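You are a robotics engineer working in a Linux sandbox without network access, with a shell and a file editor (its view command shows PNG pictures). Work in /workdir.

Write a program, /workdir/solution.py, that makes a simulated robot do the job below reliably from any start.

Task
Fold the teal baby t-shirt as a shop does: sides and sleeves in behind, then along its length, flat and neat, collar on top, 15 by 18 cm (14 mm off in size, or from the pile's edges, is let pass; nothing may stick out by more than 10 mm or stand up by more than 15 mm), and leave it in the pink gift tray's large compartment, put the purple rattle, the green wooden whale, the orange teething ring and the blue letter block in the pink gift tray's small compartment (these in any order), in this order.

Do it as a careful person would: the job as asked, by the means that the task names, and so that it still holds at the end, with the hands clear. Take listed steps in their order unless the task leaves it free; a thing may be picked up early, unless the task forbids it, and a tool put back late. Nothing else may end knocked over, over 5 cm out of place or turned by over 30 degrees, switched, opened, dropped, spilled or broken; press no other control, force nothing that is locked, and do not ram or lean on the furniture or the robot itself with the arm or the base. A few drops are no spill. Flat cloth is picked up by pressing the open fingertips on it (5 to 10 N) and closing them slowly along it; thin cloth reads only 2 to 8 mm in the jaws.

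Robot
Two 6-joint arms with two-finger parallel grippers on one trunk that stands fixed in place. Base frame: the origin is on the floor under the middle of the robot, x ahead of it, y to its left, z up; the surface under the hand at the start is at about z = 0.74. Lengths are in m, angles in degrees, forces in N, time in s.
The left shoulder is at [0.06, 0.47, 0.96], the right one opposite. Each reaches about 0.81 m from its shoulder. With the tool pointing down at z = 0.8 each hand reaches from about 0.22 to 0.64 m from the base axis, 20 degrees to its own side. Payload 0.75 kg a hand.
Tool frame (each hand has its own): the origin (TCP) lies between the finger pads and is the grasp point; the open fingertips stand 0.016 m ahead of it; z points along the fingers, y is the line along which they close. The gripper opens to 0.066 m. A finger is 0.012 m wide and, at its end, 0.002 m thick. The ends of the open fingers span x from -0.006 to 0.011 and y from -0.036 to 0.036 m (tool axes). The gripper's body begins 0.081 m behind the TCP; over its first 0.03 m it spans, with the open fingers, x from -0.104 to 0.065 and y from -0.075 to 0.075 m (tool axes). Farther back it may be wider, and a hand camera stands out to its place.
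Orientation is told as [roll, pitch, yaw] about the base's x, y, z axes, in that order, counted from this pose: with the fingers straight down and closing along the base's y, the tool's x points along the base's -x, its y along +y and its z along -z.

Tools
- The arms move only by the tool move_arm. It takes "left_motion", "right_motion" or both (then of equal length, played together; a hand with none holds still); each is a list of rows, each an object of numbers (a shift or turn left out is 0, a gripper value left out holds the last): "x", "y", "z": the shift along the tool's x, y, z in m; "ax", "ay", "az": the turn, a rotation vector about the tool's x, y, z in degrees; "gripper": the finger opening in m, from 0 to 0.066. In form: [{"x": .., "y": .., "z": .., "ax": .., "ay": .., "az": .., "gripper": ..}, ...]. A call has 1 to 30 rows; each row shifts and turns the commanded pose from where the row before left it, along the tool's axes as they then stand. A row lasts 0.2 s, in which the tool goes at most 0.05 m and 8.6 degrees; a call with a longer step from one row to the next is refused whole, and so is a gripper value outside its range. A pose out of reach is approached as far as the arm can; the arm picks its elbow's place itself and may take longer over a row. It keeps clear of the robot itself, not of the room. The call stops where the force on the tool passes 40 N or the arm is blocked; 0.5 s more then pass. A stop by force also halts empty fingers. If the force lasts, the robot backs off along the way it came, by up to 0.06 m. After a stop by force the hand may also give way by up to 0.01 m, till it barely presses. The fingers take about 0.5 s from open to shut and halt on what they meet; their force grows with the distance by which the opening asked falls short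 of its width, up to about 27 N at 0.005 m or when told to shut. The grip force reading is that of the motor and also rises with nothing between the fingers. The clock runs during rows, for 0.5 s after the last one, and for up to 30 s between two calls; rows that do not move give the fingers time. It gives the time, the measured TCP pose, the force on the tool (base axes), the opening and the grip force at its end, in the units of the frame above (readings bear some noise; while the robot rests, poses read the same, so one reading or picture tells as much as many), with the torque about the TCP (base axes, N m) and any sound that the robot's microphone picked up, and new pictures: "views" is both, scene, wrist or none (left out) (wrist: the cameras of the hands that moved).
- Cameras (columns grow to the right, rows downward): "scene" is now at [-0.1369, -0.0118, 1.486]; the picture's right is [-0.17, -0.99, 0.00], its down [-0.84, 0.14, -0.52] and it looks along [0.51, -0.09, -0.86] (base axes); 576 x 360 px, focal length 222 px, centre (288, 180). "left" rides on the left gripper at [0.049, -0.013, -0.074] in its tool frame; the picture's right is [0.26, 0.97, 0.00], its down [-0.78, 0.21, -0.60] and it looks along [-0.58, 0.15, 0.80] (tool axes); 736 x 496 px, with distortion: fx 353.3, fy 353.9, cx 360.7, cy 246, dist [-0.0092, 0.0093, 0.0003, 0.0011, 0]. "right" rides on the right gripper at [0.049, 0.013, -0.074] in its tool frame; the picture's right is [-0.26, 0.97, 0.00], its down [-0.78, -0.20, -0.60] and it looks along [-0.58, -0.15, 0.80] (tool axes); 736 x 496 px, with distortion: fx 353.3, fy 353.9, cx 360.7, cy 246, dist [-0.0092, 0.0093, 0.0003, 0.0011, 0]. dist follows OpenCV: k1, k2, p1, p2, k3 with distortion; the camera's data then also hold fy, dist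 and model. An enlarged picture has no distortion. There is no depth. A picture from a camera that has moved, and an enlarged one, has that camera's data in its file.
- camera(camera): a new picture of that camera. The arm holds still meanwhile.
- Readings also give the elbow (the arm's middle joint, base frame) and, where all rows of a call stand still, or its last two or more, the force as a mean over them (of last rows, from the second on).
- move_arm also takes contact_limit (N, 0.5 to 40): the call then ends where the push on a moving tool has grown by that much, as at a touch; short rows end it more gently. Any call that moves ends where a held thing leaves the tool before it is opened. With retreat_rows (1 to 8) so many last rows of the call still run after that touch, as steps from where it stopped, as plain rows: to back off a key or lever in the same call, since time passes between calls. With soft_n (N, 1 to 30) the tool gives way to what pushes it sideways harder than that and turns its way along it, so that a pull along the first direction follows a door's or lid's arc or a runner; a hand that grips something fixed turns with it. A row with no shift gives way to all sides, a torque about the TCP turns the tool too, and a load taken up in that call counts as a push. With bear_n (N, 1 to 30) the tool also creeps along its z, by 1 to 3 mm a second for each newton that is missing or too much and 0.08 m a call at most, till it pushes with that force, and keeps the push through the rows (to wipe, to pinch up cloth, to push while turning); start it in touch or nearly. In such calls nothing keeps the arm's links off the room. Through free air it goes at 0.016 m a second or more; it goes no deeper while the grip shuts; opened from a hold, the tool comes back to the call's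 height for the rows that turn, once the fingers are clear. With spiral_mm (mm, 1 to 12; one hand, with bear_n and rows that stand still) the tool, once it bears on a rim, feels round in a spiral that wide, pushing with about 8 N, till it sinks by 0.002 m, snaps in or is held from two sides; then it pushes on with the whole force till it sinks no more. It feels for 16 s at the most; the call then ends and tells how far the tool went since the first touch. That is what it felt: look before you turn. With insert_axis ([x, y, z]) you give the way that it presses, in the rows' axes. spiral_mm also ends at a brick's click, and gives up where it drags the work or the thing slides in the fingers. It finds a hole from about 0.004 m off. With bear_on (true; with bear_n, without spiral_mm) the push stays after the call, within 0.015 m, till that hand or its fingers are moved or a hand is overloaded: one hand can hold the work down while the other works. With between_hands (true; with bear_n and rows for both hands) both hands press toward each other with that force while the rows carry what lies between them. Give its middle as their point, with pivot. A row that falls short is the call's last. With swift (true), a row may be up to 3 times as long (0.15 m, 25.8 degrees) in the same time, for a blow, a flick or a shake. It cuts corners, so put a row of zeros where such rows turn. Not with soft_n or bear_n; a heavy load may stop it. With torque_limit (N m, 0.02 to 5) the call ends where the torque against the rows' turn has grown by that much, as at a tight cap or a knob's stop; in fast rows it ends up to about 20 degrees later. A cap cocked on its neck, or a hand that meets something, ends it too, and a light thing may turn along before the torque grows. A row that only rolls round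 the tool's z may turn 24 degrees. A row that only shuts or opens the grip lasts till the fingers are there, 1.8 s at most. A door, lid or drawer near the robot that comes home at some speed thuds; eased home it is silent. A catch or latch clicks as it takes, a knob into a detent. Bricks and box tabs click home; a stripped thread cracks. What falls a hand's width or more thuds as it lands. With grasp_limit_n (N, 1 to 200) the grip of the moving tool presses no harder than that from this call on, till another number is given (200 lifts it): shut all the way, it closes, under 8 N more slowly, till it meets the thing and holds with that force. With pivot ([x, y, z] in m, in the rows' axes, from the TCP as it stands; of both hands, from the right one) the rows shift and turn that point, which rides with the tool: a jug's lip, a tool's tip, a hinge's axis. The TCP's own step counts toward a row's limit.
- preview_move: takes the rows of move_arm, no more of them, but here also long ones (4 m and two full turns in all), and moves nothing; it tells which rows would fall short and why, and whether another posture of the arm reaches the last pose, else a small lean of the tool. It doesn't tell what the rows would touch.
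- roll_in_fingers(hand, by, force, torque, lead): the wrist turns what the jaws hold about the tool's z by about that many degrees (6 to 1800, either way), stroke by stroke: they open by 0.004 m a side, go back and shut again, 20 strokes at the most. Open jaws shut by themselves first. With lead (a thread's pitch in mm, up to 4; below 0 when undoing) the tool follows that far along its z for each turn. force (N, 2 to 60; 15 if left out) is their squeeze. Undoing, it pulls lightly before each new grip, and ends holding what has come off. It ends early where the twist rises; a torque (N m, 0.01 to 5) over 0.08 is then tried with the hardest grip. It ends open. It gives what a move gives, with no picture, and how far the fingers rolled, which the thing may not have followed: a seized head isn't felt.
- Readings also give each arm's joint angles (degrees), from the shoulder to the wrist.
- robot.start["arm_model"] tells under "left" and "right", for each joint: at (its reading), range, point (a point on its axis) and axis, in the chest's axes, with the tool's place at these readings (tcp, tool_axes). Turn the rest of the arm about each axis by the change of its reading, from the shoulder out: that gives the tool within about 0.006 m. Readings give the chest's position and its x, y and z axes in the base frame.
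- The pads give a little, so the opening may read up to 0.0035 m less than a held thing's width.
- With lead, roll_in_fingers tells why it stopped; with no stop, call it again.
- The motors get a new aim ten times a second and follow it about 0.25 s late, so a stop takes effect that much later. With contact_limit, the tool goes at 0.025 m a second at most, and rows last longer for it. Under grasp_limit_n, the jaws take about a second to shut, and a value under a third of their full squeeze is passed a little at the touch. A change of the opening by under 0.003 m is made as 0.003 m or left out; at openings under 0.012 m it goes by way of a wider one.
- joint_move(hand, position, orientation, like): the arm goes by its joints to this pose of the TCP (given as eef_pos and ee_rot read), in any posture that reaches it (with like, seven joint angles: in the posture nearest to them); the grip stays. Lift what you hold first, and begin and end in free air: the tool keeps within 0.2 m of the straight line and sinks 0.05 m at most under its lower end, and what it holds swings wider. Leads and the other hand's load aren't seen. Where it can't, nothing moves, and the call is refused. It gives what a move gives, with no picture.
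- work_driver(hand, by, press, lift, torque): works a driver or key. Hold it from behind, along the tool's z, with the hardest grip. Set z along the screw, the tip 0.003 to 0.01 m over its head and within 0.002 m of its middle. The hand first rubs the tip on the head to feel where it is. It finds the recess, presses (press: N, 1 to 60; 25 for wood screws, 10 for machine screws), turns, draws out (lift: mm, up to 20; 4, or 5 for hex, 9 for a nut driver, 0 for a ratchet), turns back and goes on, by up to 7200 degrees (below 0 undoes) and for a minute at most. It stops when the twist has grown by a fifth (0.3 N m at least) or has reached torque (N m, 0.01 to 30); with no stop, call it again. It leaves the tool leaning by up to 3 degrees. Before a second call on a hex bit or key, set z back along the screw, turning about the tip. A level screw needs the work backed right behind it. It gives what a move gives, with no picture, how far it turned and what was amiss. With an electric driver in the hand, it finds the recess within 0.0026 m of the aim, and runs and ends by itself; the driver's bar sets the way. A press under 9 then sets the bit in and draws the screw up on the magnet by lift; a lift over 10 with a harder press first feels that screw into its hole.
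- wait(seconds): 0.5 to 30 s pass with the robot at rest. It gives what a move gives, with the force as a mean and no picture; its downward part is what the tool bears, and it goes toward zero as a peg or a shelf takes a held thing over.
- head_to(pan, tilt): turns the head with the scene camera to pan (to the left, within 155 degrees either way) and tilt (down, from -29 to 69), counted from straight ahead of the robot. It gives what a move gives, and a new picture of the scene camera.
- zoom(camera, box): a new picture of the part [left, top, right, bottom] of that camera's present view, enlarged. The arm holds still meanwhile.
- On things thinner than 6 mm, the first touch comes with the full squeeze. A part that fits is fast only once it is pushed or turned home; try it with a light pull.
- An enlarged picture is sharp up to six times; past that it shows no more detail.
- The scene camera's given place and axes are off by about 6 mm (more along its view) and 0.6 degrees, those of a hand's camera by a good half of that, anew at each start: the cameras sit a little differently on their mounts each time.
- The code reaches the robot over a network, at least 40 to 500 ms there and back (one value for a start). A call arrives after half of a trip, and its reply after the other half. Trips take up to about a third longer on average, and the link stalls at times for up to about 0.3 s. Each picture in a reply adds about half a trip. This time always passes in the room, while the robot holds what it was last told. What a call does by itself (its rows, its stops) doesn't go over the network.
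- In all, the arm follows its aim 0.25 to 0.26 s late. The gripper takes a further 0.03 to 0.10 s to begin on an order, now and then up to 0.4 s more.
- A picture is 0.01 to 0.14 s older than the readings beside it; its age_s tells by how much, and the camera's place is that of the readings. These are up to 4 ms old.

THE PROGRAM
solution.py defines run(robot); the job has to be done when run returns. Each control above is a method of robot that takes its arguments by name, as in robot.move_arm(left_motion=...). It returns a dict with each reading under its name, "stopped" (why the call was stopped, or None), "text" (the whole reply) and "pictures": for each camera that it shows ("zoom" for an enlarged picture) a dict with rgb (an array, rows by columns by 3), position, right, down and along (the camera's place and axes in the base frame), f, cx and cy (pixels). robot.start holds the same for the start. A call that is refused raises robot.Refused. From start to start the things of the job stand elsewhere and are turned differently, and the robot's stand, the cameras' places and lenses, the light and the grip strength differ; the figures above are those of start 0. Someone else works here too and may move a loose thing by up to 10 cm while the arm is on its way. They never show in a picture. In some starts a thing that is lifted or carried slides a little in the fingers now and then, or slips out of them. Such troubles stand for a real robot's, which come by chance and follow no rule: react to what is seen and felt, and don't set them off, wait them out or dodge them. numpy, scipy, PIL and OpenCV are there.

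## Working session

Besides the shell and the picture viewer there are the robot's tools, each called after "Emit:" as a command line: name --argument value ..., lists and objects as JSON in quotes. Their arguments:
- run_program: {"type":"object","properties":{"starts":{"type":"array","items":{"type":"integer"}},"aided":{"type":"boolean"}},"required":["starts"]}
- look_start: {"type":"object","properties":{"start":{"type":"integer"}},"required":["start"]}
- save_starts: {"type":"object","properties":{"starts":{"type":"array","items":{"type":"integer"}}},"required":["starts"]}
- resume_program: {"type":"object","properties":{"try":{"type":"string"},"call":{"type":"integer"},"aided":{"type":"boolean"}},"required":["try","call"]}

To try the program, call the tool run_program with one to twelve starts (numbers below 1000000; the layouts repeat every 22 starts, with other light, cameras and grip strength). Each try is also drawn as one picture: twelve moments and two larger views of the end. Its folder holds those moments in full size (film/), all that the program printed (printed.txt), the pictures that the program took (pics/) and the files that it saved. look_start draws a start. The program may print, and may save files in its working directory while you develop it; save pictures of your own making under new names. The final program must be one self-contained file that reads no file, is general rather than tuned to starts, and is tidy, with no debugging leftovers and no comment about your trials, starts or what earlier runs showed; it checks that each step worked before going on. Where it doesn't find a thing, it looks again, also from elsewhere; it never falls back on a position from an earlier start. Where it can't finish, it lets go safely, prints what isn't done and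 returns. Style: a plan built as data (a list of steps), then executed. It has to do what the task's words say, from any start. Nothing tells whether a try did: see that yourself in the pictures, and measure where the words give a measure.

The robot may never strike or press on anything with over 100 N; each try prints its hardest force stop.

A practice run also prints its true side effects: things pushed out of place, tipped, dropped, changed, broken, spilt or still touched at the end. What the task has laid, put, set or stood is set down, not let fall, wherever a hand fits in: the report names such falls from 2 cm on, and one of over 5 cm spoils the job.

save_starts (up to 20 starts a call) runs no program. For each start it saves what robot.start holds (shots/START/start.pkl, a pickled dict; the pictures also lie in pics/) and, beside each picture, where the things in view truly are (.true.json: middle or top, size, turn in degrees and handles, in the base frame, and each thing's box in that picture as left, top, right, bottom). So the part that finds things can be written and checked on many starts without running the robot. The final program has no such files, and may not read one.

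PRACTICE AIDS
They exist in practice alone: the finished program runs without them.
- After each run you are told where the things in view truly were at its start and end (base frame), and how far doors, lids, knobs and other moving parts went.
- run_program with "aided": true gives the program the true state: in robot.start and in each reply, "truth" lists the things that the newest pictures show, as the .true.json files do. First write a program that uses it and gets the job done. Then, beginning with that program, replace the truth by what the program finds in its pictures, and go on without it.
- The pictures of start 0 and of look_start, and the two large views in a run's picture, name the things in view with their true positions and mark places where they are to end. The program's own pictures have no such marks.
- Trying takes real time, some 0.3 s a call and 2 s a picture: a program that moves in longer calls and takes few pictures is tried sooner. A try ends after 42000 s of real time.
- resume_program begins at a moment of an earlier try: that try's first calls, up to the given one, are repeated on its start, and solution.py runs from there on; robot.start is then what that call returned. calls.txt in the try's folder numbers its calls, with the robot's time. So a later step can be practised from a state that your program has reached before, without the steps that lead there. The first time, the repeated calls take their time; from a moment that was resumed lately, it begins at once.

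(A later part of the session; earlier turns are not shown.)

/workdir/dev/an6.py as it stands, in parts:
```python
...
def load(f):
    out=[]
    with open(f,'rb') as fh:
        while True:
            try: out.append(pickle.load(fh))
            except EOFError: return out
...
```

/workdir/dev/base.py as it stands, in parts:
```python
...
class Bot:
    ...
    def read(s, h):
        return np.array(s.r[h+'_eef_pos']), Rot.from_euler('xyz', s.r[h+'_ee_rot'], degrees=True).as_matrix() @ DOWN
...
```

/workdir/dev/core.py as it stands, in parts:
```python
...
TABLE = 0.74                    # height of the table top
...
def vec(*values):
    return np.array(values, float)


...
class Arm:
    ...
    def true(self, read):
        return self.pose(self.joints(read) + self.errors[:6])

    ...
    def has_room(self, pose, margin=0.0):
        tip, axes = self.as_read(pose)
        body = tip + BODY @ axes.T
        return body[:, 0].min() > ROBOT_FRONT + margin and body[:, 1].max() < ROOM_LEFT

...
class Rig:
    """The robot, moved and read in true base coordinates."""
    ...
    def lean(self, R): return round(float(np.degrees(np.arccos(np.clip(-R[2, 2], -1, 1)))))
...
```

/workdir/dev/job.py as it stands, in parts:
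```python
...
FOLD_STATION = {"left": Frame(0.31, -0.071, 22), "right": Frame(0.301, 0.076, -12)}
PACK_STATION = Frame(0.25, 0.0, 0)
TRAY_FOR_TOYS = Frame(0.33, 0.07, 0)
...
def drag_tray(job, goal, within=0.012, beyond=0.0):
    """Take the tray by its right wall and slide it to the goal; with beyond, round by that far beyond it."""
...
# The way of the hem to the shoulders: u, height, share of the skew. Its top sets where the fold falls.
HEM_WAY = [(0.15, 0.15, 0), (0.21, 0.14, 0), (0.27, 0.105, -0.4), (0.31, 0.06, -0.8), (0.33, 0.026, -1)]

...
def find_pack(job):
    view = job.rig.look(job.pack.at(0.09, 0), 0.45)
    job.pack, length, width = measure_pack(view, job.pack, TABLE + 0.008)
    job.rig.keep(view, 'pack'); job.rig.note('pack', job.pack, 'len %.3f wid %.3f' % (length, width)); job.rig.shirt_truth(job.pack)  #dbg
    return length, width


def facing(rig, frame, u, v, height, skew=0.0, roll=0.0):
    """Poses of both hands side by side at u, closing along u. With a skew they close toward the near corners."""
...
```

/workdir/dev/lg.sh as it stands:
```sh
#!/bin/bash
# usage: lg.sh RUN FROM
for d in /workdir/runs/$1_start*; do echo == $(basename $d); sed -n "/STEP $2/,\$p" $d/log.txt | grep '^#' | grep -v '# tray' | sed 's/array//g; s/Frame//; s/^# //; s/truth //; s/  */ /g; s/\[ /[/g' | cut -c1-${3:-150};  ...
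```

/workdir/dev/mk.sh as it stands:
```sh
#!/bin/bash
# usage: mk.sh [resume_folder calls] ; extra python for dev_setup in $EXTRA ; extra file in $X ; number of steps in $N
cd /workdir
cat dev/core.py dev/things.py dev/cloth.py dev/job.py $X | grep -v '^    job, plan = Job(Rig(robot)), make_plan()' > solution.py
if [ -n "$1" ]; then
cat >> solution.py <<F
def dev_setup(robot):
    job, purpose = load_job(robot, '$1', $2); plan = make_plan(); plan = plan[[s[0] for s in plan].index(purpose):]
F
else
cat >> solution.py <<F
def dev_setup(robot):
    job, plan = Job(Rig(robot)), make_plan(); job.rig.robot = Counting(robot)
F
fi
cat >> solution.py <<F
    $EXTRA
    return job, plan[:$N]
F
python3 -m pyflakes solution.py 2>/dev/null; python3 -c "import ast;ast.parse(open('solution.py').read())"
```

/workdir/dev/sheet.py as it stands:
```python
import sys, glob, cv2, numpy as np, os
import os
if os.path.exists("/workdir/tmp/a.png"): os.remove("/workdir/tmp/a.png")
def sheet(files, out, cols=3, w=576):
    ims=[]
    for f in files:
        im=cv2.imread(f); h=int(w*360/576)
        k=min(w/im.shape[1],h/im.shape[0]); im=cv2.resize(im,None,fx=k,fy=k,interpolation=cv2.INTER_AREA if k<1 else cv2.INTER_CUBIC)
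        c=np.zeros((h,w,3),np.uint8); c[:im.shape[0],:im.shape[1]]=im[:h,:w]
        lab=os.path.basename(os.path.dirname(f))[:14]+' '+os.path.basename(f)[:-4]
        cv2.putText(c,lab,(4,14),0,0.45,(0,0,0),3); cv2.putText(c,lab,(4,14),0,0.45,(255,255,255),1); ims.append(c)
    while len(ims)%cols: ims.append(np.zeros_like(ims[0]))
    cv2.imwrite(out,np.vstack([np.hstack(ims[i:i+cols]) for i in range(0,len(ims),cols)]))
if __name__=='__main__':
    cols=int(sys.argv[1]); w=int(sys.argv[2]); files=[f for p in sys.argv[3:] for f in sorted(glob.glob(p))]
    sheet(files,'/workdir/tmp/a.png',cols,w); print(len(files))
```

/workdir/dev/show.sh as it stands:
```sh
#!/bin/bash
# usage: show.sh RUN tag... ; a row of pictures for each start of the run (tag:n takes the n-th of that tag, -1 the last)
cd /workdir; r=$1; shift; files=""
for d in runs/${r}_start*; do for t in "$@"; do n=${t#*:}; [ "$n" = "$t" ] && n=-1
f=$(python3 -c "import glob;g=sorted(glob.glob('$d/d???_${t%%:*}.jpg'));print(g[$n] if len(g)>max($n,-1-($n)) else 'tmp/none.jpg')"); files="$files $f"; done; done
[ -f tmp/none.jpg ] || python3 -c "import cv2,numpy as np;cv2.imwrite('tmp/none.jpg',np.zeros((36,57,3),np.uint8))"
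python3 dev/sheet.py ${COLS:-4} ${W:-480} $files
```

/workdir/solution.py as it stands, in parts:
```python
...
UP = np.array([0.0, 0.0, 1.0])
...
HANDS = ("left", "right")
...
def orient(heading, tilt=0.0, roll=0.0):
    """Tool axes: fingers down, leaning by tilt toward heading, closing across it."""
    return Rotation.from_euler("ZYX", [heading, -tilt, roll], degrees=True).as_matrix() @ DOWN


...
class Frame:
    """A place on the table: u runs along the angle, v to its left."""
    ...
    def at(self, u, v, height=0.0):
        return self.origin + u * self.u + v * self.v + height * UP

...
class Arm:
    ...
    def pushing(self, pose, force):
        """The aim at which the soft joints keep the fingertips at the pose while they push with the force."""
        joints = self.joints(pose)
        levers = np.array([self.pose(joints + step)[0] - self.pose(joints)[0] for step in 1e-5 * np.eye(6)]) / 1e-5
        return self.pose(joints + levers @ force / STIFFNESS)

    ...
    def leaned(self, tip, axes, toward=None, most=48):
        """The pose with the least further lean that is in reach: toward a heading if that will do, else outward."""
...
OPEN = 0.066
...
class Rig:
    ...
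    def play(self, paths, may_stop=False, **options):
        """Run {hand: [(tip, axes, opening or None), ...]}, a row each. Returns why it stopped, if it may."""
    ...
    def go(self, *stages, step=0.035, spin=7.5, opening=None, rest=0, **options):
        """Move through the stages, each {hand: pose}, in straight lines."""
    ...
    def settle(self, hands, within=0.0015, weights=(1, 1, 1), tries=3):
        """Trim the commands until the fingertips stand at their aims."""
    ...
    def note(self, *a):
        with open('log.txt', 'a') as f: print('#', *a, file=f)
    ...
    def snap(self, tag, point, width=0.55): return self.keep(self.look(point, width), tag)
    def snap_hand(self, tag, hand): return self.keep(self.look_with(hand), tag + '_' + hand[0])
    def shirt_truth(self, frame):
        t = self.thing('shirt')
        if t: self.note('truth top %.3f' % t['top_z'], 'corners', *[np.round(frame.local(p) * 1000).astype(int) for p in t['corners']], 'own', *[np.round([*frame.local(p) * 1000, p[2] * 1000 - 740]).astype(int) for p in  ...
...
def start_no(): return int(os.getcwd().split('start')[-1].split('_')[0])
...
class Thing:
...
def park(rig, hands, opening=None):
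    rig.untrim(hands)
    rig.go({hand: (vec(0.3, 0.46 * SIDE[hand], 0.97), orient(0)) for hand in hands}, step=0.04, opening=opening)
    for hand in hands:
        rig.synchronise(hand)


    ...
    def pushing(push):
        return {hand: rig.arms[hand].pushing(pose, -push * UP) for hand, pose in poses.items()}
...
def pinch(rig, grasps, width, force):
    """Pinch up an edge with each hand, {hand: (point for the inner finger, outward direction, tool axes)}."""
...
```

View /workdir/tmp/a.png

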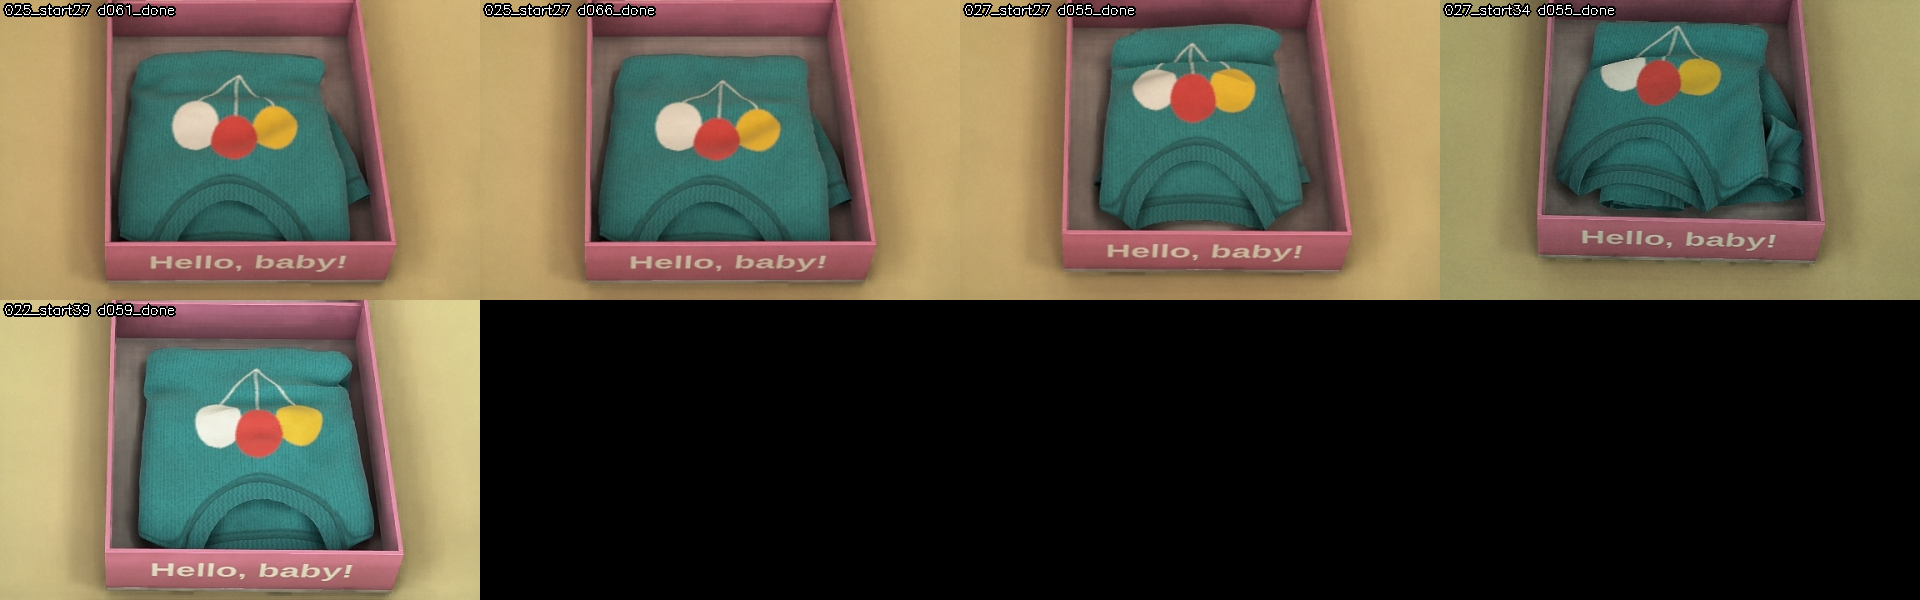

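View /workdir/tmp/b.png

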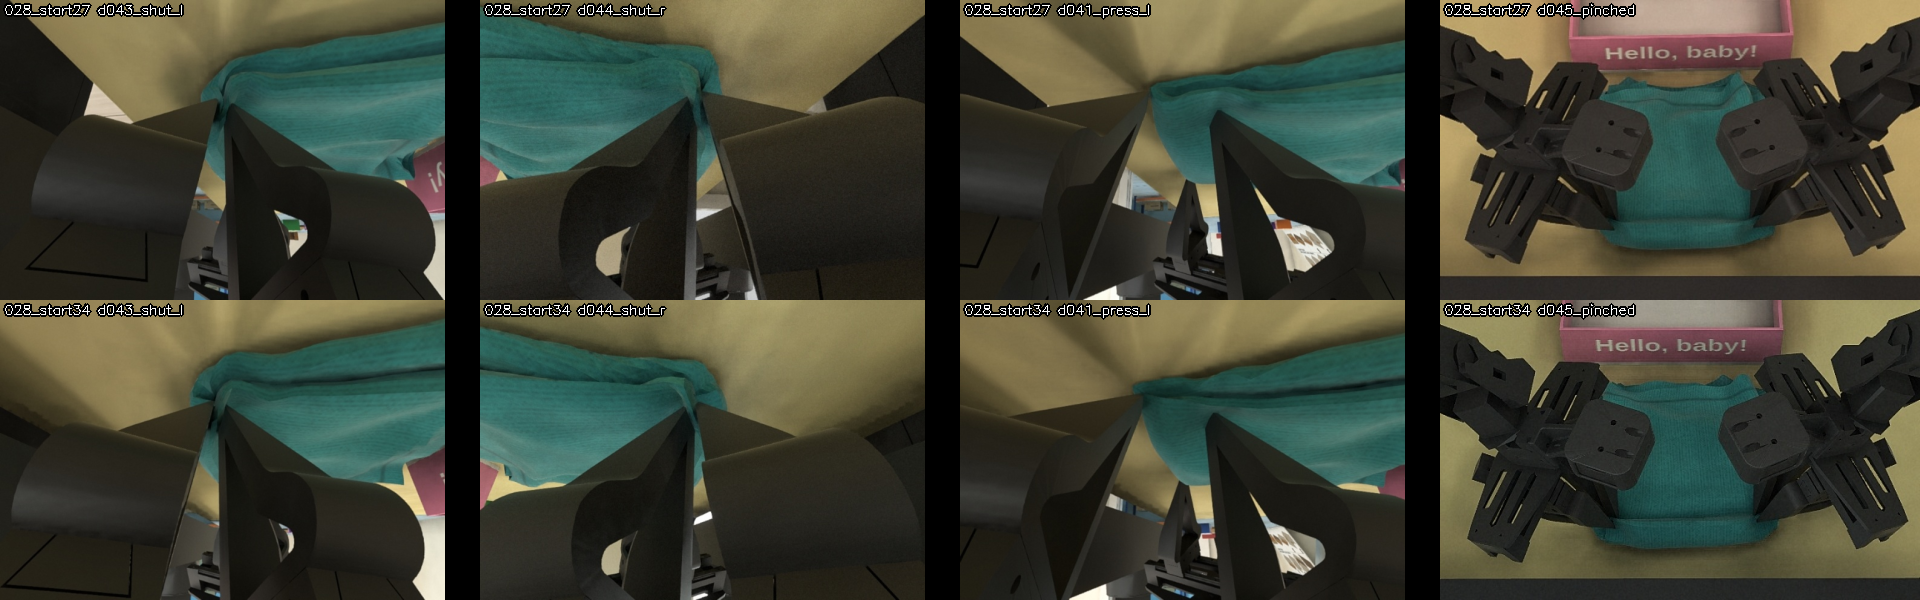

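```bash
cd /workdir && for r in 022 025 027; do dev/lg.sh $r 'lay the shirt' | grep -A0 -E '^==|^top|^pack|STEP lay' | head -14; done; sed -n '/STEP lay/,$p' runs/028_start27/log.txt | grep -v '^#' | cut -c1-220 | tail -32
```

```text
== 022_start34
== 022_start39
STEP lay the shirt in the large compartment 0
--
pack (0.3610, 0.1245, 0.1) len 0.173 wid 0.159
top 0.778 corners [-4 -76] [144 -75] [140 81] [0 75] own [156 -17 3] [157 23 2] [71 -36 11] [84 53 10] neck [150 3]
top 0.776 corners [-83 -80] [60 -77] [71 70] [-91 73] own [-76 -28 15] [-74 37 17] [-27 -39 19] [-29 47 14] neck [-94 -5]
== 025_start27
STEP lay the shirt in the large compartment 0
--
pack (0.3587, 0.1202, 1.0) len 0.178 wid 0.152
top 0.774 corners [-3 -66] [160 -70] [153 74] [-5 73] own [151 -15 4] [156 38 7] [80 -40 11] [94 57 10] neck [160 1]
top 0.779 corners [-90 -65] [68 -53] [62 77] [-87 91] own [-68 -38 9] [-74 48 14] [-28 -28 25] [-60 52 20] neck [-96 14]
top 0.776 corners [-92 -64] [69 -60] [66 74] [-86 91] own [-70 -37 9] [-74 48 14] [-30 -29 25] [-60 52 20] neck [-97 15]
--
== 025_start34
== 027_start27
STEP lay the shirt in the large compartment 0
--
pack (0.3590, 0.1202, 2.7) len 0.178 wid 0.137
top 0.778 corners [-8 -60] [159 -51] [164 58] [-7 60] own [158 1 2] [167 11 5] [77 -15 14] [58 65 18] neck [141 5]
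--
top 0.775 corners [2 -70] [144 -58] [154 55] [0 62] own [147 -4 2] [154 11 3] [69 -17 15] [49 64 14] neck [132 1]
--
top 0.956 corners [57 -68] [71 58] [12 62] [17 -66] own [44 -15 49] [43 30 38] [26 -17 113] [33 61 136] neck [17 -4]
--
top 0.779 corners [-72 -68] [61 -62] [65 49] [-75 66] own [-71 -25 10] [-65 46 12] [-31 -21 17] [-17 61 11] neck [-78 -2]
--
top 0.783 corners [-65 -60] [81 -53] [75 64] [-65 77] own [-60 -18 8] [-54 51 11] [-20 -15 17] [-7 67 12] neck [-68 7]
== 027_start34
lower     w1135 t236.1 | r [ 485 -437  827] e[-2  1  2] r[1 0 0] F[-3 -1  3] o30.0 g0 
lower     w1135 t237.3 | r [ 490 -436  803] e[3 1 1] r[1 0 0] F[ 1 -1  4] o30.0 g0 
drag_tray w1136 t238.8 | r [ 490 -437  771] e[3 1 1] r[1 0 0] F[1 0 3] o30.0 g0 
drag_tray w1138 t241.6 | r [ 489 -436  769] e[ 2  2 -1] r[1 0 0] F[-1  0  2] o2.5 g16 
drag_tray w1144 t248.3 | r [ 602 -132  770] e[ 0 -4  0] r[0 1 0] F[-10  -7   2] o2.8 g16 
drag_tray w1148 t250.1 | r [583 -89 770] e[ 7 -4  0] r[ 0 -1  0] F[2 0 3] o2.8 g16 
settle    w1151 t251.0 | r [578 -90 770] e[ 2 -5  0] r[ 0  0 -1] F[13 10  3] o2.8 g16 
drag_tray w1153 t252.3 | r [570 -81 769] e[-6  4 -1] r[0 0 0] F[6 5 0] o23.5 g0 
withdraw  w1153 t253.7 | r [570 -86 831] e[ -5  -1 -19] r[-1  2  0] F[ 2  3 -5] o23.5 g0 
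park      w1155 t257.0 | r [ 301 -460  968] e[ 1  0 -2] r[1 0 0] F[6 0 0] o23.5 g0 
lower     w1158 t262.0 | l [257  53 785] e[2 2 1] r[0 0 0] F[-2  3  3] o31.9 g0 | r [258 -53 790] e[ 1 -1  6] r[ 0 -1  0] F[-1  0  3] o31.6 g0 
lower     w1162 t263.2 | l [256  53 768] e[1 2 0] r[1 0 0] F[-3  5  4] o31.9 g0 | r [258 -53 768] e[ 0 -1  0] r[0 0 0] F[-2 -4  4] o31.6 g0 
lower     w1170 t264.3 | l [254  51 757] e[0 1 0] r[1 0 0] F[-2  5  4] o32.2 g0 | r [258 -53 757] e[ 0 -1  0] r[0 0 0] F[-2 -5  4] o31.6 g0 
press     w1182 t265.8 | l [256  48 752] e[ 3 -5  8] r[-1  0  1] F[-3  5 12] o31.9 g0 | r [258 -50 750] e[2 5 6] r[ 1 -1  0] F[-3 -5 11] o31.6 g0 
press     w1198 t267.5 | l [256  49 751] e[ 4 -8  8] r[-1 -1  0] F[-2  3  9] o31.9 g1 | r [258 -50 750] e[4 9 9] r[ 2 -1  0] F[-1 -3 14] o31.6 g1 
pinch     w1269 t275.2 | l [258  48 753] e[0 0 0] r[0 0 0] F[-2  2 11] o13.4 g2 | r [261 -48 752] e[0 0 0] r[0 0 0] F[ 0 -1 12] o11.8 g0 stopped in row 4 (right hand): the held thing left the tool; the commanded pose is 
pinch     w1290 t277.1 | l [259  48 754] e[1 0 1] r[0 0 0] F[0 0 3] o5.6 g25 | r [262 -47 752] e[1 1 1] r[0 0 0] F[-1 -1  3] o4.2 g26 
ease_off  w1302 t278.2 | l [257  51 764] e[-2  3 -8] r[1 1 0] F[ 1 -3 -5] o5.6 g26 | r [258 -51 760] e[ -4  -4 -10] r[-1  1  0] F[ 1  1 -6] o3.9 g26 
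lay_in    w1342 t282.9 | l [400  47 830] e[-2  2 -1] r[0 0 0] F[-6  5  2] o5.3 g26 | r [400 -46 831] e[-4 -1  0] r[0 0 1] F[-6 -6  0] o3.9 g26 
lay_in    w1361 t285.0 | l [468  48 824] e[-4  1 -1] r[0 1 0] F[-8  8  2] o5.0 g26 | r [469 -42 824] e[-4  1 -1] r[0 0 0] F[-8 -6  1] o3.9 g26 
lay_in    w1381 t287.1 | l [529  50 803] e[-3  2 -2] r[0 1 0] F[-10   7   2] o5.0 g26 | r [529 -41 803] e[-5  1 -2] r[0 0 0] F[-9 -7  1] o3.6 g26 
lay_in    w1404 t289.7 | l [596  45 760] e[-4 -4  2] r[0 1 0] F[-16   9   6] o5.0 g27 | r [596 -38 757] e[-5  3 -1] r[0 1 0] F[-12  -8   6] o3.6 g26 
settle    w1413 t290.6 | l [598  46 760] e[-2 -3  2] r[0 0 0] F[-15   8   6] o5.0 g26 | r [602 -39 758] e[0 2 0] r[0 1 0] F[-13  -8   4] o3.6 g26 
lay_in    w1428 t292.2 | l [601  44 760] e[-4 -5 -4] r[ 0  1 -1] F[ 13 -12   2] o31.4 g0 | r [605 -38 757] e[-2  3 -7] r[0 1 1] F[11  8  1] o31.9 g0 
lay_in    w1437 t295.1 | l [584  58 849] e[  2   9 -21] r[1 2 0] F[-2  1 -4] o31.9 g0 | r [586 -49 846] e[  3  -8 -24] r[-1  2  0] F[ 2  1 -5] o32.2 g0 
park      w1438 t298.5 | l [302 460 969] e[ 2  0 -1] r[-1  0  0] F[7 0 1] o31.9 g0 | r [ 300 -458  968] e[ 0  2 -2] r[1 0 0] F[6 1 1] o32.2 g0 
park      w1438 t299.3 | l [300 461 968] e[ 0  1 -2] r[0 1 0] F[6 0 1] o31.9 g0 
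park      w1439 t300.2 | r [ 299 -460  968] e[-1  0 -2] r[0 0 0] F[0 0 1] o32.2 g0 
top_views w1441 t303.7 | r [431 -32 901] e[-2 -3 -9] r[-1  0  0] F[-10 -12  -2] o66.1 g0 
park      w1443 t307.0 | r [ 301 -459  965] e[ 1  1 -5] r[0 1 0] F[5 0 0] o66.1 g0 
```

```bash
cd /workdir && python3 - <<'E'
import re
s=open('dev/job.py').read()
s=s.replace("PACK_STATION = Frame(0.25, 0.0, 0)","PACK_STATION = Frame(0.28, 0.0, 0)")
s=s.replace("HEM_WAY = [(0.15, 0.15, 0), (0.21, 0.14, 0), (0.27, 0.105, -0.4), (0.31, 0.06, -0.8), (0.33, 0.026, -1)]",
"HEM_WAY = [(0.15, 0.153, 0), (0.21, 0.145, 0), (0.275, 0.11, -0.4), (0.32, 0.062, -0.8), (0.342, 0.026, -1)]")
open('dev/job.py','w').write(s)
E
cat > dev/x1.py <<'E'

def tr(rig, tag, frame, at=None, width=0.4):
    rig.snap(tag, frame.at(0.09, 0) if at is None else at, width); rig.note(tag); rig.shirt_truth(frame)

def top_views(rig, tray, tag):
    for u, tilt in ((-0.1, -5),):
        rig.go({'right': rig.arms['right'].leaned(tray.at(u, -0.03, 0.17), orient(tray.angle, tilt))}, step=0.04, rest=1, opening=OPEN); rig.snap_hand(tag, 'right')
    park(rig, ['right'])
    with open('frames.pkl', 'ab') as f: pickle.dump((tag, *tray.origin[:2], tray.angle), f)

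def lay_in(job):
    rig = job.rig
    P = VARIANTS[start_no() % 2]; rig.note(P)
    length, _ = find_pack(job)
    drag_tray(job, Frame(*job.pack.at(length + 0.113, 0)[:2], job.pack.angle), 0.008, 0.025)
    find_pack(job)
    pack, tray, depth = job.pack, job.tray, P['depth']
    pinch(rig, {hand: (tip, -pack.u, axes) for hand, (tip, axes) in facing(rig, pack, depth, 0, 0.008, 0, P['roll']).items()}, depth + 0.008, 7)
    tr(rig, 'pinched', pack)
    H = P['H']
    rig.go(facing(rig, pack, 0.02, 0, 0.045), facing(rig, pack, 0.07, 0, H + 0.012), facing(rig, tray, -0.13, 0, H + 0.006),
           facing(rig, tray, -0.06, 0, H), facing(rig, tray, 0.0, 0, 0.065), step=0.012)
    tr(rig, 'rim', tray, tray.at(-0.08, 0))
    end = 0.074
    rig.go(facing(rig, tray, 0.04, 0, 0.035), facing(rig, tray, end, 0, 0.018), step=0.012)
    rig.settle(HANDS, 0.003, (1, 1, 0), 1)
    tr(rig, 'in', tray, tray.at(0, 0))
    rig.play({h: [(*facing(rig, tray, end + o / 2 * P['follow'], 0, 0.018 + o * 0.2)[h], o) for o in (0.014, 0.024, 0.032, 0.032)] for h in HANDS})
    rig.go(facing(rig, tray, end + 0.016 * P['follow'], 0, 0.065), step=0.012)
    tr(rig, 'done', tray, tray.at(0, 0), 0.35)
    for u in (0.062, 0.04):
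        poses = facing(rig, tray, u, 0, 0.016)
        rig.go(facing(rig, tray, u, 0, 0.05), step=0.02, opening=0.02)
        rig.go(poses, {h: rig.arms[h].pushing(p, -4 * UP) for h, p in poses.items()}, step=0.008, rest=1)
        rig.go(facing(rig, tray, u, 0, 0.065), step=0.012)
        tr(rig, 'pat', tray, tray.at(0, 0), 0.35)
    rig.go(facing(rig, tray, 0.04, 0, 0.13), step=0.02)
    park(rig, HANDS)
    tr(rig, 'end', tray, tray.at(0, 0), 0.35)
    top_views(rig, tray, 'top')

VARIANTS = {0: dict(depth=0.018, H=0.085, follow=0.6, roll=5),
            1: dict(depth=0.024, H=0.085, follow=0.3, roll=5)}
ATTEMPTS = 2
E
X=dev/x1.py N=3 EXTRA='pass' dev/mk.sh '028_start%d" % start_no() + "' 115; tail -5 solution.py
```

```text
ATTEMPTS = 2
def dev_setup(robot):
    job, purpose = load_job(robot, '028_start%d" % start_no() + "', 115); plan = make_plan(); plan = plan[[s[0] for s in plan].index(purpose):]
    pass
    return job, plan[:3]
```

```bash
cd /workdir && sed -i "s|load_job(robot, '\$1', \$2)|load_job(robot, '\$1_start%d' % start_no(), \$2)|" dev/mk.sh && X=dev/x1.py N=3 EXTRA='pass' dev/mk.sh 028 115; tail -4 solution.py
```

```text
def dev_setup(robot):
    job, purpose = load_job(robot, '028_start%d' % start_no(), 115); plan = make_plan(); plan = plan[[s[0] for s in plan].index(purpose):]
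    pass
    return job, plan[:3]
```

Emit:
resume_program --try "028_start27" --call 115 --aided true

```text
start 27: the program ran to its end; ended at 316 s after 82 calls; force stops 0; side effects: none; picture: runs/029_start27/film.png
truly, at the start (base frame, m): pink gift tray's large compartment top [0.441, -0.309, 0.744], turned -86.0 degrees; teal baby t-shirt middle [0.445, 0.076, 0.742], its own corners (two of the hem, then the upper outer ends) [[0.251, -0.041, 0.742], [0.276, 0.227, 0.745], [0.551, 0.277, 0.743], [0.513, -0.14, 0.743]], the middle of its top edge [0.605, 0.062, 0.742], 100% lying open; purple rattle middle [0.303, 0.299, 0.756], turned 17.0 degrees; pink gift tray's small compartment top [0.607, -0.297, 0.744], turned -86.0 degrees; green wooden whale middle [0.445, 0.378, 0.75], turned -2.0 degrees; orange teething ring middle [0.365, 0.396, 0.748], turned -88.0 degrees; blue letter block middle [0.32, 0.459, 0.758], turned 94.0 degrees; pink gift tray middle [0.499, -0.304, 0.765], turned -86.0 degrees
truly, at the end (base frame, m): pink gift tray's large compartment top [0.527, 0.007, 0.744], turned -88.0 degrees; teal baby t-shirt middle [0.56, 0.008, 0.756], its own corners (two of the hem, then the upper outer ends) [[0.491, -0.026, 0.752], [0.483, 0.048, 0.75], [0.539, -0.045, 0.758], [0.535, 0.056, 0.753]], the middle of its top edge [0.467, -0.001, 0.746], 27% lying open; purple rattle middle [0.303, 0.299, 0.756], turned 17.0 degrees; pink gift tray's small compartment top [0.693, 0.013, 0.744], turned -88.0 degrees; green wooden whale middle [0.445, 0.378, 0.75], turned -2.0 degrees; orange teething ring middle [0.365, 0.396, 0.748], turned -88.0 degrees; blue letter block middle [0.32, 0.459, 0.758], turned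 94.0 degrees; blue marble box middle [0.29, -0.705, 0.758], turned -85.0 degrees; green puzzle box middle [0.39, -0.705, 0.758], turned -93.0 degrees; orange jacks box middle [0.49, -0.715, 0.755], turned -83.0 degrees; red domino box middle [0.295, -0.825, 0.757], turned -87.0 degrees; yellow crayon box middle [0.395, -0.825, 0.751], turned -94.0 degrees
Done.
```

```bash
cd /workdir; dev/lg.sh 029 'fold the shirt along'; COLS=4 W=480 dev/show.sh 029 pack:0 pinched rim in done pat:0 end top_r; sed -n '/STEP lay/,$p' runs/029_start27/log.txt | grep -v '^#' | cut -c1-200 | tail -26
```

```text
== 029_start27
STEP fold the shirt along its length 0
CALL 116
shirt (0.2922, 0.0848, -15.6) 1.0
skew 16
lifted (0.2756, 0.0992, -18.1) 1.0
top 0.777 corners [346 -78] [353 68] [211 81] [200 -62] own [350 -10 23] [361 31 29] [281 -50 9] [298 53 11] neck [357 -9]
pack (0.4711, 0.0433, -22.5) len 0.176 wid 0.158
top 0.773 corners [147 -74] [152 71] [-12 65] [-1 -78] own [149 -6 4] [159 33 7] [77 -54 10] [79 50 13] neck [147 -2]
STEP bring the folded shirt near 0
CALL 137
pack (0.4715, 0.0436, -22.7) len 0.176 wid 0.158
top 0.773 corners [147 -73] [152 71] [-12 65] [-1 -78] own [149 -5 4] [159 33 7] [77 -54 10] [79 50 13] neck [147 -2]
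pack (0.2755, -0.0015, 1.8) len 0.176 wid 0.154
top 0.772 corners [0 -71] [150 -70] [157 78] [-5 72] own [156 -3 4] [164 32 6] [81 -49 10] [84 55 11] neck [153 1]
STEP lay the shirt in the large compartment 0
CALL 149
{'depth': 0.024, 'H': 0.085, 'follow': 0.3, 'roll': 5}
pack (0.2759, -0.0016, 1.7) len 0.175 wid 0.154
top 0.772 corners [0 -70] [150 -70] [157 78] [-6 72] own [155 -3 4] [163 33 6] [81 -49 10] [84 55 11] neck [152 1]
pack (0.2757, -0.0016, 1.8) len 0.175 wid 0.154
top 0.772 corners [0 -70] [149 -70] [157 78] [-6 72] own [154 -3 4] [163 33 6] [81 -49 10] [84 55 11] neck [152 1]
pinched
top 0.773 corners [3 -73] [143 -74] [148 77] [5 76] own [148 -9 4] [154 33 7] [76 -50 10] [81 54 10] neck [147 -3]
rim
top 0.817 corners [-118 -66] [6 -60] [8 65] [-115 76] own [-111 -22 15] [-113 51 16] [-69 -46 17] [-60 54 13] neck [-128 1]
in
top 0.790 corners [-54 -75] [92 -59] [84 62] [-55 72] own [-40 -31 12] [-45 44 11] [9 -51 18] [9 50 13] neck [-62 -4]
done
top 0.783 corners [-73 -71] [82 -58] [72 74] [-74 75] own [-58 -28 12] [-63 47 11] [-10 -48 18] [-10 53 13] neck [-80 -2]
pat
top 0.780 corners [-82 -71] [74 -59] [60 75] [-83 76] own [-67 -27 12] [-72 47 10] [-19 -47 18] [-19 54 13] neck [-89 -1]
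pat
top 0.783 corners [-87 -71] [68 -57] [50 73] [-90 75] own [-72 -27 12] [-78 47 10] [-24 -47 18] [-26 53 13] neck [-95 -2]
end
top 0.784 corners [-87 -71] [69 -57] [51 77] [-90 75] own [-72 -27 12] [-78 47 10] [-24 -47 18] [-26 54 13] neck [-95 -2]
8
settle    w528 t258.9 | r [608 -90 770] e[ 1 -5  0] r[0 0 0] F[13  9  2] o2.8 g14 
drag_tray w532 t260.1 | r [600 -82 768] e[-7  3 -2] r[0 0 0] F[5 3 0] o23.8 g0 
withdraw  w533 t261.8 | r [603 -87 830] e[ -4  -1 -20] r[-1  2  0] F[ 9  8 -4] o23.8 g0 
park      w535 t265.0 | r [ 303 -460  968] e[ 3  0 -2] r[1 0 0] F[6 0 0] o23.8 g0 
lower     w540 t269.4 | l [284  47 783] e[ 2  3 -1] r[1 0 0] F[-3  5  3] o31.9 g0 | r [287 -48 788] e[ 2 -1  4] r[0 0 0] F[-1 -3  4] o31.6 g0 
lower     w553 t270.5 | l [282  45 768] e[0 2 0] r[1 0 0] F[-4  5  5] o31.9 g0 | r [284 -46 768] e[-1  0  0] r[0 0 0] F[-3 -4  4] o31.6 g0 
lower     w576 t271.5 | l [283  44 758] e[0 0 1] r[1 0 0] F[-3  5  5] o31.9 g0 | r [284 -47 758] e[-1  0  1] r[0 0 0] F[-2 -4  4] o31.6 g0 
press     w629 t273.0 | l [285  41 753] e[ 4 -6  8] r[-1 -1  0] F[-2  4 10] o31.9 g0 | r [286 -44 751] e[3 5 7] r[ 1 -1  0] F[-3 -3 10] o31.6 g0 
press     w652 t274.0 | l [284  41 752] e[ 6 -8  9] r[-1 -1 -1] F[-2  2  9] o32.2 g1 | r [286 -44 751] e[5 8 9] r[ 2 -1  0] F[-2 -2  9] o31.6 g0 
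pinch     w690 t276.6 | l [287  42 753] e[ 8 -7 10] r[-1 -1  1] F[ 0  1 10] o7.8 g19 | r [288 -44 752] e[ 6  8 10] r[ 2 -1  0] F[ 0 -1 11] o7.3 g18 
ease_off  w722 t278.6 | l [287  46 762] e[ 0  4 -9] r[1 0 0] F[ 1 -3 -5] o6.2 g14 | r [285 -47 763] e[-2 -3 -7] r[-1  0  0] F[ 1  2 -4] o5.3 g26 
lay_in    w836 t285.8 | l [561  50 803] e[ 0  2 -2] r[0 1 0] F[-15  10   1] o6.2 g13 | r [561 -41 807] e[-1  1  2] r[1 0 0] F[-13  -9   1] o5.3 g26 
lay_in    w928 t289.0 | l [641  47 774] e[ 6 -2 16] r[-1  0  0] F[-10   8  15] o5.0 g26 | r [643 -37 775] e[ 6  3 17] r[ 1 -1  0] F[-2 -2 10] o5.0 g26 
settle    w962 t290.0 | l [638  47 775] e[ 3 -3 17] r[-1 -1  0] F[14 -9  8] o5.0 g26 | r [639 -38 776] e[ 2  2 18] r[ 1 -2  0] F[10  7  6] o4.8 g26 
lay_in    w1007 t291.8 | l [642  48 782] e[ 2 -1 18] r[-1 -1  1] F[ 6 -4 12] o30.8 g0 | r [642 -38 783] e[ 0  2 19] r[ 2 -1  0] F[ 5  2 11] o30.8 g0 
lay_in    w1031 t293.2 | l [628  55 778] e[-12   5 -27] r[1 2 0] F[-1  0 -4] o31.6 g0 | r [630 -46 781] e[-11  -5 -24] r[-1  2  0] F[ 2  2 -6] o31.9 g0 
lay_in    w1056 t294.6 | l [616  55 777] e[ -7   6 -13] r[1 1 0] F[-8  5  0] o19.6 g0 | r [616 -46 777] e[ -9  -5 -13] r[0 1 0] F[ 0  1 -2] o19.9 g0 
lay_in    w1104 t296.9 | l [624  49 773] e[ 6 -4 29] r[-2 -2  1] F[ 0  0 18] o18.5 g0 | r [624 -40 774] e[ 4  5 30] r[ 3 -2 -1] F[-7 -5 17] o18.5 g0 
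lay_in    w1153 t298.9 | l [613  57 779] e[ -9   7 -26] r[1 2 0] F[ 4 -2 -5] o19.6 g0 | r [613 -46 783] e[-12  -5 -22] r[-1  2  0] F[ 2  1 -5] o19.9 g0 
lay_in    w1187 t300.2 | l [596  55 776] e[ -5   6 -14] r[1 1 0] F[ 4 -4 -3] o19.6 g1 | r [593 -44 782] e[-10  -3  -8] r[0 1 1] F[-6 -4 -2] o19.9 g0 
lay_in    w1250 t302.5 | l [601  52 767] e[ 5 -2 22] r[-2 -1  1] F[-1  0 15] o19.0 g0 | r [600 -42 767] e[ 1  4 23] r[ 2 -1 -1] F[ 7  5 14] o19.3 g0 
lay_in    w1295 t304.3 | l [590  56 778] e[-10   7 -27] r[2 2 0] F[ 1  0 -5] o19.6 g0 | r [591 -45 784] e[-12  -4 -21] r[-1  2  0] F[ 4  3 -6] o19.9 g0 
lay_in    w1327 t306.0 | l [596  55 847] e[ -5   7 -23] r[1 2 0] F[11 -6 -5] o19.6 g0 | r [595 -46 852] e[ -8  -5 -18] r[0 2 0] F[10  8 -5] o19.9 g0 
park      w1329 t309.5 | l [302 459 970] e[ 2 -1  0] r[0 0 0] F[7 0 0] o19.6 g0 | r [ 303 -459  967] e[ 3  1 -3] r[1 0 0] F[6 0 0] o19.9 g0 
top_views w1333 t313.0 | r [462 -29 913] e[0 0 3] r[0 0 0] F[-11 -11  -2] o65.8 g0 
park      w1336 t316.3 | r [ 302 -457  968] e[ 2  3 -2] r[1 0 0] F[6 1 0] o65.8 g0 
```

View /workdir/tmp/a.png

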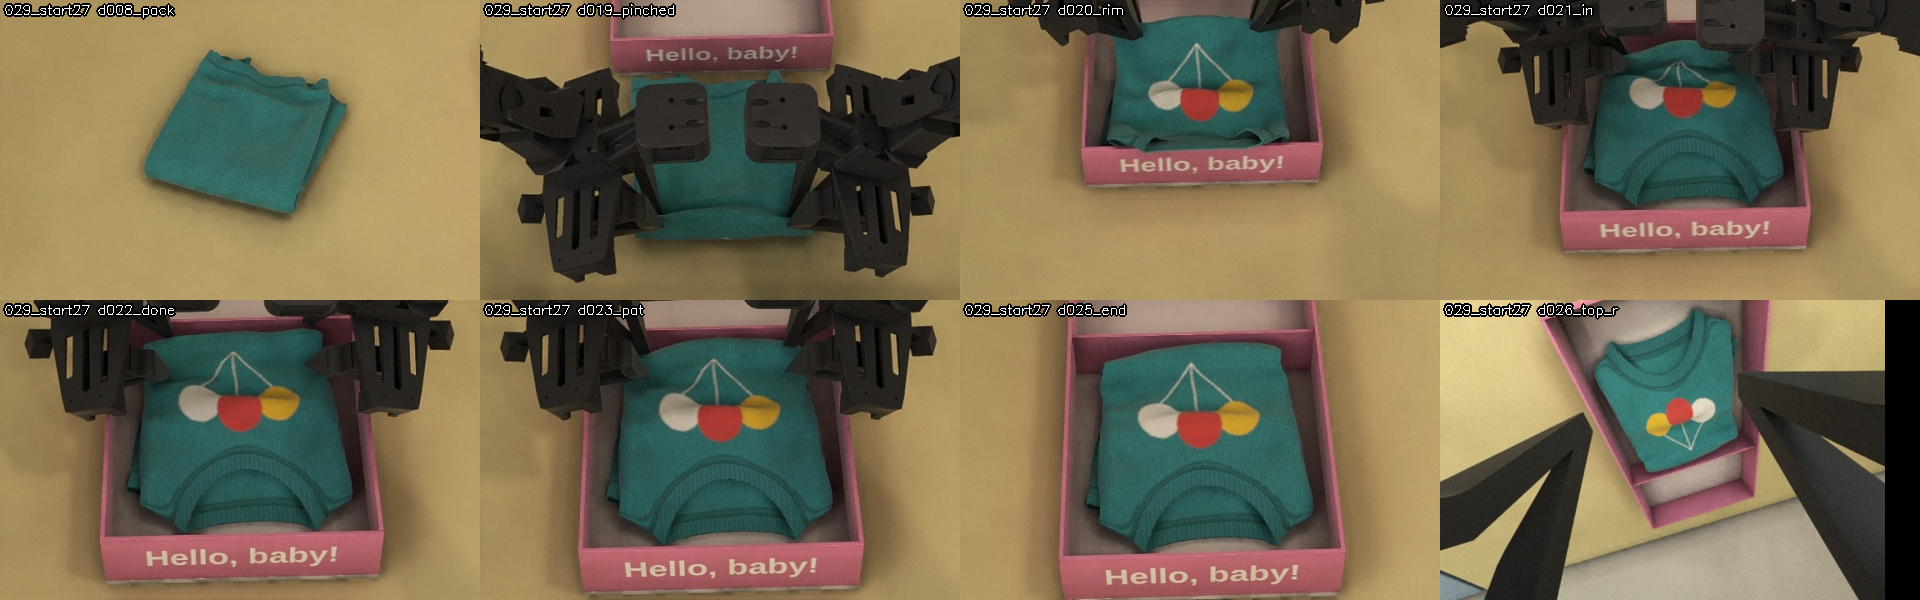

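```bash
cd /workdir && cat dev/load.py; cat > dev/an9.py <<'E'
import pickle, numpy as np, sys
exec(open('/workdir/dev/core.py').read()); exec(open('/workdir/dev/things.py').read()); exec(open('/workdir/dev/cloth.py').read()); exec(open('/workdir/dev/job.py').read())
start = pickle.load(open('/workdir/shots/5/start.pkl','rb'))
class R: pass
r=R(); r.start=start
rig=Rig(r); arm=rig.arms['left']
print(arm.shoulder)
def rail(pose):
    pts=np.array([(x,y,-0.097) for x in np.linspace(-0.025,0.025,11) for y in (-0.075,0.075)])
    P=pose[0]+pts@pose[1].T
    return P
def info(x,skew,tilt,h=0.018,v=0.045):
    heading=-(90+skew)
    pose=arm.leaned(vec(x,v,TABLE+h),orient(heading,tilt),0)
    P=rail(pose); k=P[:,2].argmin()
    mot=pose[0]+np.array([(-0.104,y,z) for y in(-0.03,0.03) for z in (-0.097,-0.13)])@pose[1].T
    return 'x %.3f skew %3d tilt %d lean %d roll %3.0f low rail z %.3f y %.3f | motor y %.3f'%(x,skew,tilt,rig.lean(pose[1]),np.degrees(np.arcsin(pose[1][2,1])),P[k,2]-TABLE,P[k,1],mot[:,1].min())
print(info(0.635,0,30,0.0345))
print(info(0.601,-24,30))
for x in (0.61,0.62):
  for skew in (0,-10,-20,-30):
    for tilt in (25,30,36): print(info(x,skew,tilt))
for skew in (0,8,16,24):
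  for roll in (8,4,0,-4):
    for x in np.arange(0.22,0.3,0.001):
        if all(rig.arms[h].has_room(p) for h,p in facing(rig,Frame(x,0,0),0.008,0,0.008,skew,roll).items()): print('skew',skew,'roll',roll,'x0 %.3f'%x); break
E
python3 dev/an9.py
```

```text
import pickle, cv2, numpy as np, glob
def views(run, G):
    out=[]
    with open(run+'/views.pkl','rb') as f:
        while True:
            try: n,tag,d=pickle.load(f)
            except EOFError: break
            v=G['View'].__new__(G['View']); v.__dict__.update(d); v.rgb=cv2.imread('%s/d%03d_%s.jpg'%(run,n,tag))[...,::-1].copy(); v.tag=tag; v.n=n
            out.append(v)
    return out
[0.06   0.4701 0.96  ]
x 0.635 skew   0 tilt 30 lean 40 roll  28 low rail z 0.062 y 0.115 | motor y 0.003
x 0.601 skew -24 tilt 30 lean 32 roll   5 low rail z 0.081 y 0.079 | motor y -0.005
x 0.610 skew   0 tilt 25 lean 33 roll  22 low rail z 0.062 y 0.109 | motor y -0.008
x 0.610 skew   0 tilt 30 lean 36 roll  20 low rail z 0.060 y 0.115 | motor y 0.003
x 0.610 skew   0 tilt 36 lean 40 roll  19 low rail z 0.054 y 0.122 | motor y 0.018
x 0.610 skew -10 tilt 25 lean 33 roll  18 low rail z 0.065 y 0.095 | motor y -0.013
x 0.610 skew -10 tilt 30 lean 36 roll  15 low rail z 0.065 y 0.101 | motor y -0.001
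x 0.610 skew -10 tilt 36 lean 40 roll  12 low rail z 0.062 y 0.108 | motor y 0.013
x 0.610 skew -20 tilt 25 lean 32 roll  13 low rail z 0.071 y 0.079 | motor y -0.015
x 0.610 skew -20 tilt 30 lean 35 roll   9 low rail z 0.072 y 0.085 | motor y -0.004
x 0.610 skew -20 tilt 36 lean 38 roll   5 low rail z 0.073 y 0.092 | motor y 0.009
x 0.610 skew -30 tilt 25 lean 32 roll  10 low rail z 0.075 y 0.063 | motor y -0.016
x 0.610 skew -30 tilt 30 lean 33 roll   5 low rail z 0.079 y 0.068 | motor y -0.006
x 0.610 skew -30 tilt 36 lean 36 roll   0 low rail z 0.082 y 0.074 | motor y 0.007
x 0.620 skew   0 tilt 25 lean 35 roll  26 low rail z 0.055 y 0.109 | motor y -0.008
x 0.620 skew   0 tilt 30 lean 38 roll  24 low rail z 0.053 y 0.115 | motor y 0.003
x 0.620 skew   0 tilt 36 lean 42 roll  23 low rail z 0.047 y 0.122 | motor y 0.018
x 0.620 skew -10 tilt 25 lean 35 roll  21 low rail z 0.060 y 0.095 | motor y -0.013
x 0.620 skew -10 tilt 30 lean 37 roll  18 low rail z 0.059 y 0.101 | motor y -0.001
x 0.620 skew -10 tilt 36 lean 41 roll  16 low rail z 0.055 y 0.108 | motor y 0.013
x 0.620 skew -20 tilt 25 lean 35 roll  17 low rail z 0.063 y 0.079 | motor y -0.015
x 0.620 skew -20 tilt 30 lean 37 roll  13 low rail z 0.065 y 0.085 | motor y -0.004
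x 0.620 skew -20 tilt 36 lean 40 roll   8 low rail z 0.066 y 0.092 | motor y 0.009
x 0.620 skew -30 tilt 25 lean 35 roll  13 low rail z 0.068 y 0.063 | motor y -0.016
x 0.620 skew -30 tilt 30 lean 35 roll   8 low rail z 0.073 y 0.068 | motor y -0.006
x 0.620 skew -30 tilt 36 lean 38 roll   3 low rail z 0.074 y 0.074 | motor y 0.007
skew 0 roll 8 x0 0.265
skew 0 roll 4 x0 0.260
skew 0 roll 0 x0 0.255
skew 0 roll -4 x0 0.248
skew 8 roll 8 x0 0.258
skew 8 roll 4 x0 0.253
skew 8 roll 0 x0 0.247
skew 8 roll -4 x0 0.241
skew 16 roll 8 x0 0.248
skew 16 roll 4 x0 0.243
skew 16 roll 0 x0 0.238
skew 16 roll -4 x0 0.232
skew 24 roll 8 x0 0.237
skew 24 roll 4 x0 0.233
skew 24 roll 0 x0 0.227
skew 24 roll -4 x0 0.222
```

```bash
cd /workdir && cat dev/hm.py; cat runs/029_start27/printed.txt | head; python3 - <<'E'
import json
d=json.load(open('/workdir/shots/5/pics/000_scene.true.json')) if __import__('os').path.exists('/workdir/shots/5/pics/000_scene.true.json') else None
import glob
if d is None: print(glob.glob('/workdir/shots/5/*'), glob.glob('/workdir/shots/5/*/*'))
else:
    for t in (d if isinstance(d,list) else d.get('things',d)):
        if 'shirt' in t['name'] or 'compart' in t['name']: print(t)
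E
```

```text
import sys, pickle, cv2, numpy as np
sys.path.insert(0,'/workdir/dev')
from load import views
G={}; exec(open('/workdir/dev/core.py').read(),G)
def heightmap(vs, fr, ur=(-0.125,0.125), vr=(-0.1,0.1), res=0.0005):
    u=np.arange(*ur,res); v=np.arange(vr[1],vr[0],-res); U,V=np.meshgrid(u[::-1],v,indexing='ij')
    gs=[]
    for w in vs:
        g=cv2.cvtColor(w.rgb,cv2.COLOR_RGB2GRAY).astype(np.float32); hp=cv2.GaussianBlur(g,(0,0),0.8)-cv2.GaussianBlur(g,(0,0),4)
        ok=cv2.erode((w.rgb.max(-1)>75).astype(np.uint8),np.ones((7,7))).astype(np.float32); gs.append((hp,ok))
    hs=np.arange(-0.002,0.05,0.001); vol=[]; cols=[]
    for h in hs:
        P=fr.carry(np.c_[U.ravel(),V.ravel(),np.full(U.size,h)]); ims=[]
        for w,(hp,ok) in zip(vs,gs):
            px=w.pixels(P).astype(np.float32).reshape(*U.shape,2)
            ims.append((cv2.remap(hp,px[...,0],px[...,1],1),cv2.remap(ok,px[...,0],px[...,1],1)))
            if w is vs[0]: cols.append(cv2.remap(w.rgb,px[...,0],px[...,1],1))
        B=lambda x: cv2.GaussianBlur(x,(0,0),7); s=0; n=1e-3
        for i in range(len(ims)):
            for j in range(i):
                (a,oa),(b,ob)=ims[i],ims[j]; o=oa*ob
                s=s+B(o)*B(a*b*o)/np.sqrt(B(a*a*o)*B(b*b*o)+1e-2); n=n+B(o)
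        vol.append(s/(n+1))
    vol=np.array(vol); k=vol.argmax(0)
    col=np.take_along_axis(np.array(cols),cv2.medianBlur(k.astype(np.uint8),9)[None,...,None].astype(int),0)[0]
    return hs[k], vol.max(0), col, U, V
if __name__=='__main__':
    tiles=[]
    for run in sys.argv[1:]:
        run='/workdir/runs/'+run; vs=views(run,G); frames=[]
        with open(run+'/frames.pkl','rb') as f:
            try:
                while True: frames.append(pickle.load(f))
            except EOFError: pass
        for tag,*fr in frames:
            w=[x for x in vs if x.tag.startswith(tag+'_')][-4:]
            H,S,col,U,V=heightmap(w,G['Frame'](*fr))
            im=cv2.applyColorMap(np.clip(H/0.04*255,0,255).astype(np.uint8),cv2.COLORMAP_JET); im[S<0.15]=0
            c=col.astype(int); cloth=((c[...,1]-c[...,0]>25)&(c[...,2]-c[...,0]>20))&(S>0.15)
            mid=(abs(V)<0.05)&(S>0.15)
            prof=[int(np.median(H[mid&(abs(U-u)<0.003)])*1000) if (mid&(abs(U-u)<0.003)).any() else -1 for u in np.arange(-0.1,0.1,0.01)]
            print(run[-12:],tag,'pct',np.round(np.percentile(H[cloth],[10,50,90,99])*1000),'profile',prof)
            t=np.hstack([col[...,::-1],im]).copy()
            for u in np.arange(-0.1,0.101,0.05): r=int((0.125-u)/0.0005); cv2.line(t,(0,r),(12,r),(255,255,255),1)
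            cv2.putText(t,run[-12:]+' '+tag,(4,14),0,0.5,(0,0,0),2); tiles.append(t)
    while len(tiles)%2: tiles.append(0*tiles[0])
    cv2.imwrite('/workdir/tmp/a.png',np.vstack([np.hstack(tiles[i:i+2]) for i in range(0,len(tiles),2)]))
Done.
{'name': "pink gift tray's large compartment", 'top': [0.441, -0.309, 0.744], 'size': [0.184, 0.214], 'yaw': -86.0}
{'name': 'teal baby t-shirt', 'centre': [0.445, 0.076, 0.742], 'corners': [[0.513, -0.14, 0.743], [0.551, 0.277, 0.743], [0.276, 0.227, 0.745], [0.251, -0.041, 0.742]], 'top_z': 0.749, 'own_corners': [[0.251, -0.041, 0.742], [0.276, 0.227, 0.745], [0.551, 0.277, 0.743], [0.513, -0.14, 0.743]], 'lies_open': 1.0, 'neck': [0.605, 0.062, 0.742], 'box': [209, 179, 315, 257]}
{'name': "pink gift tray's small compartment", 'top': [0.607, -0.297, 0.744], 'size': [0.184, 0.114], 'yaw': -86.0}
```

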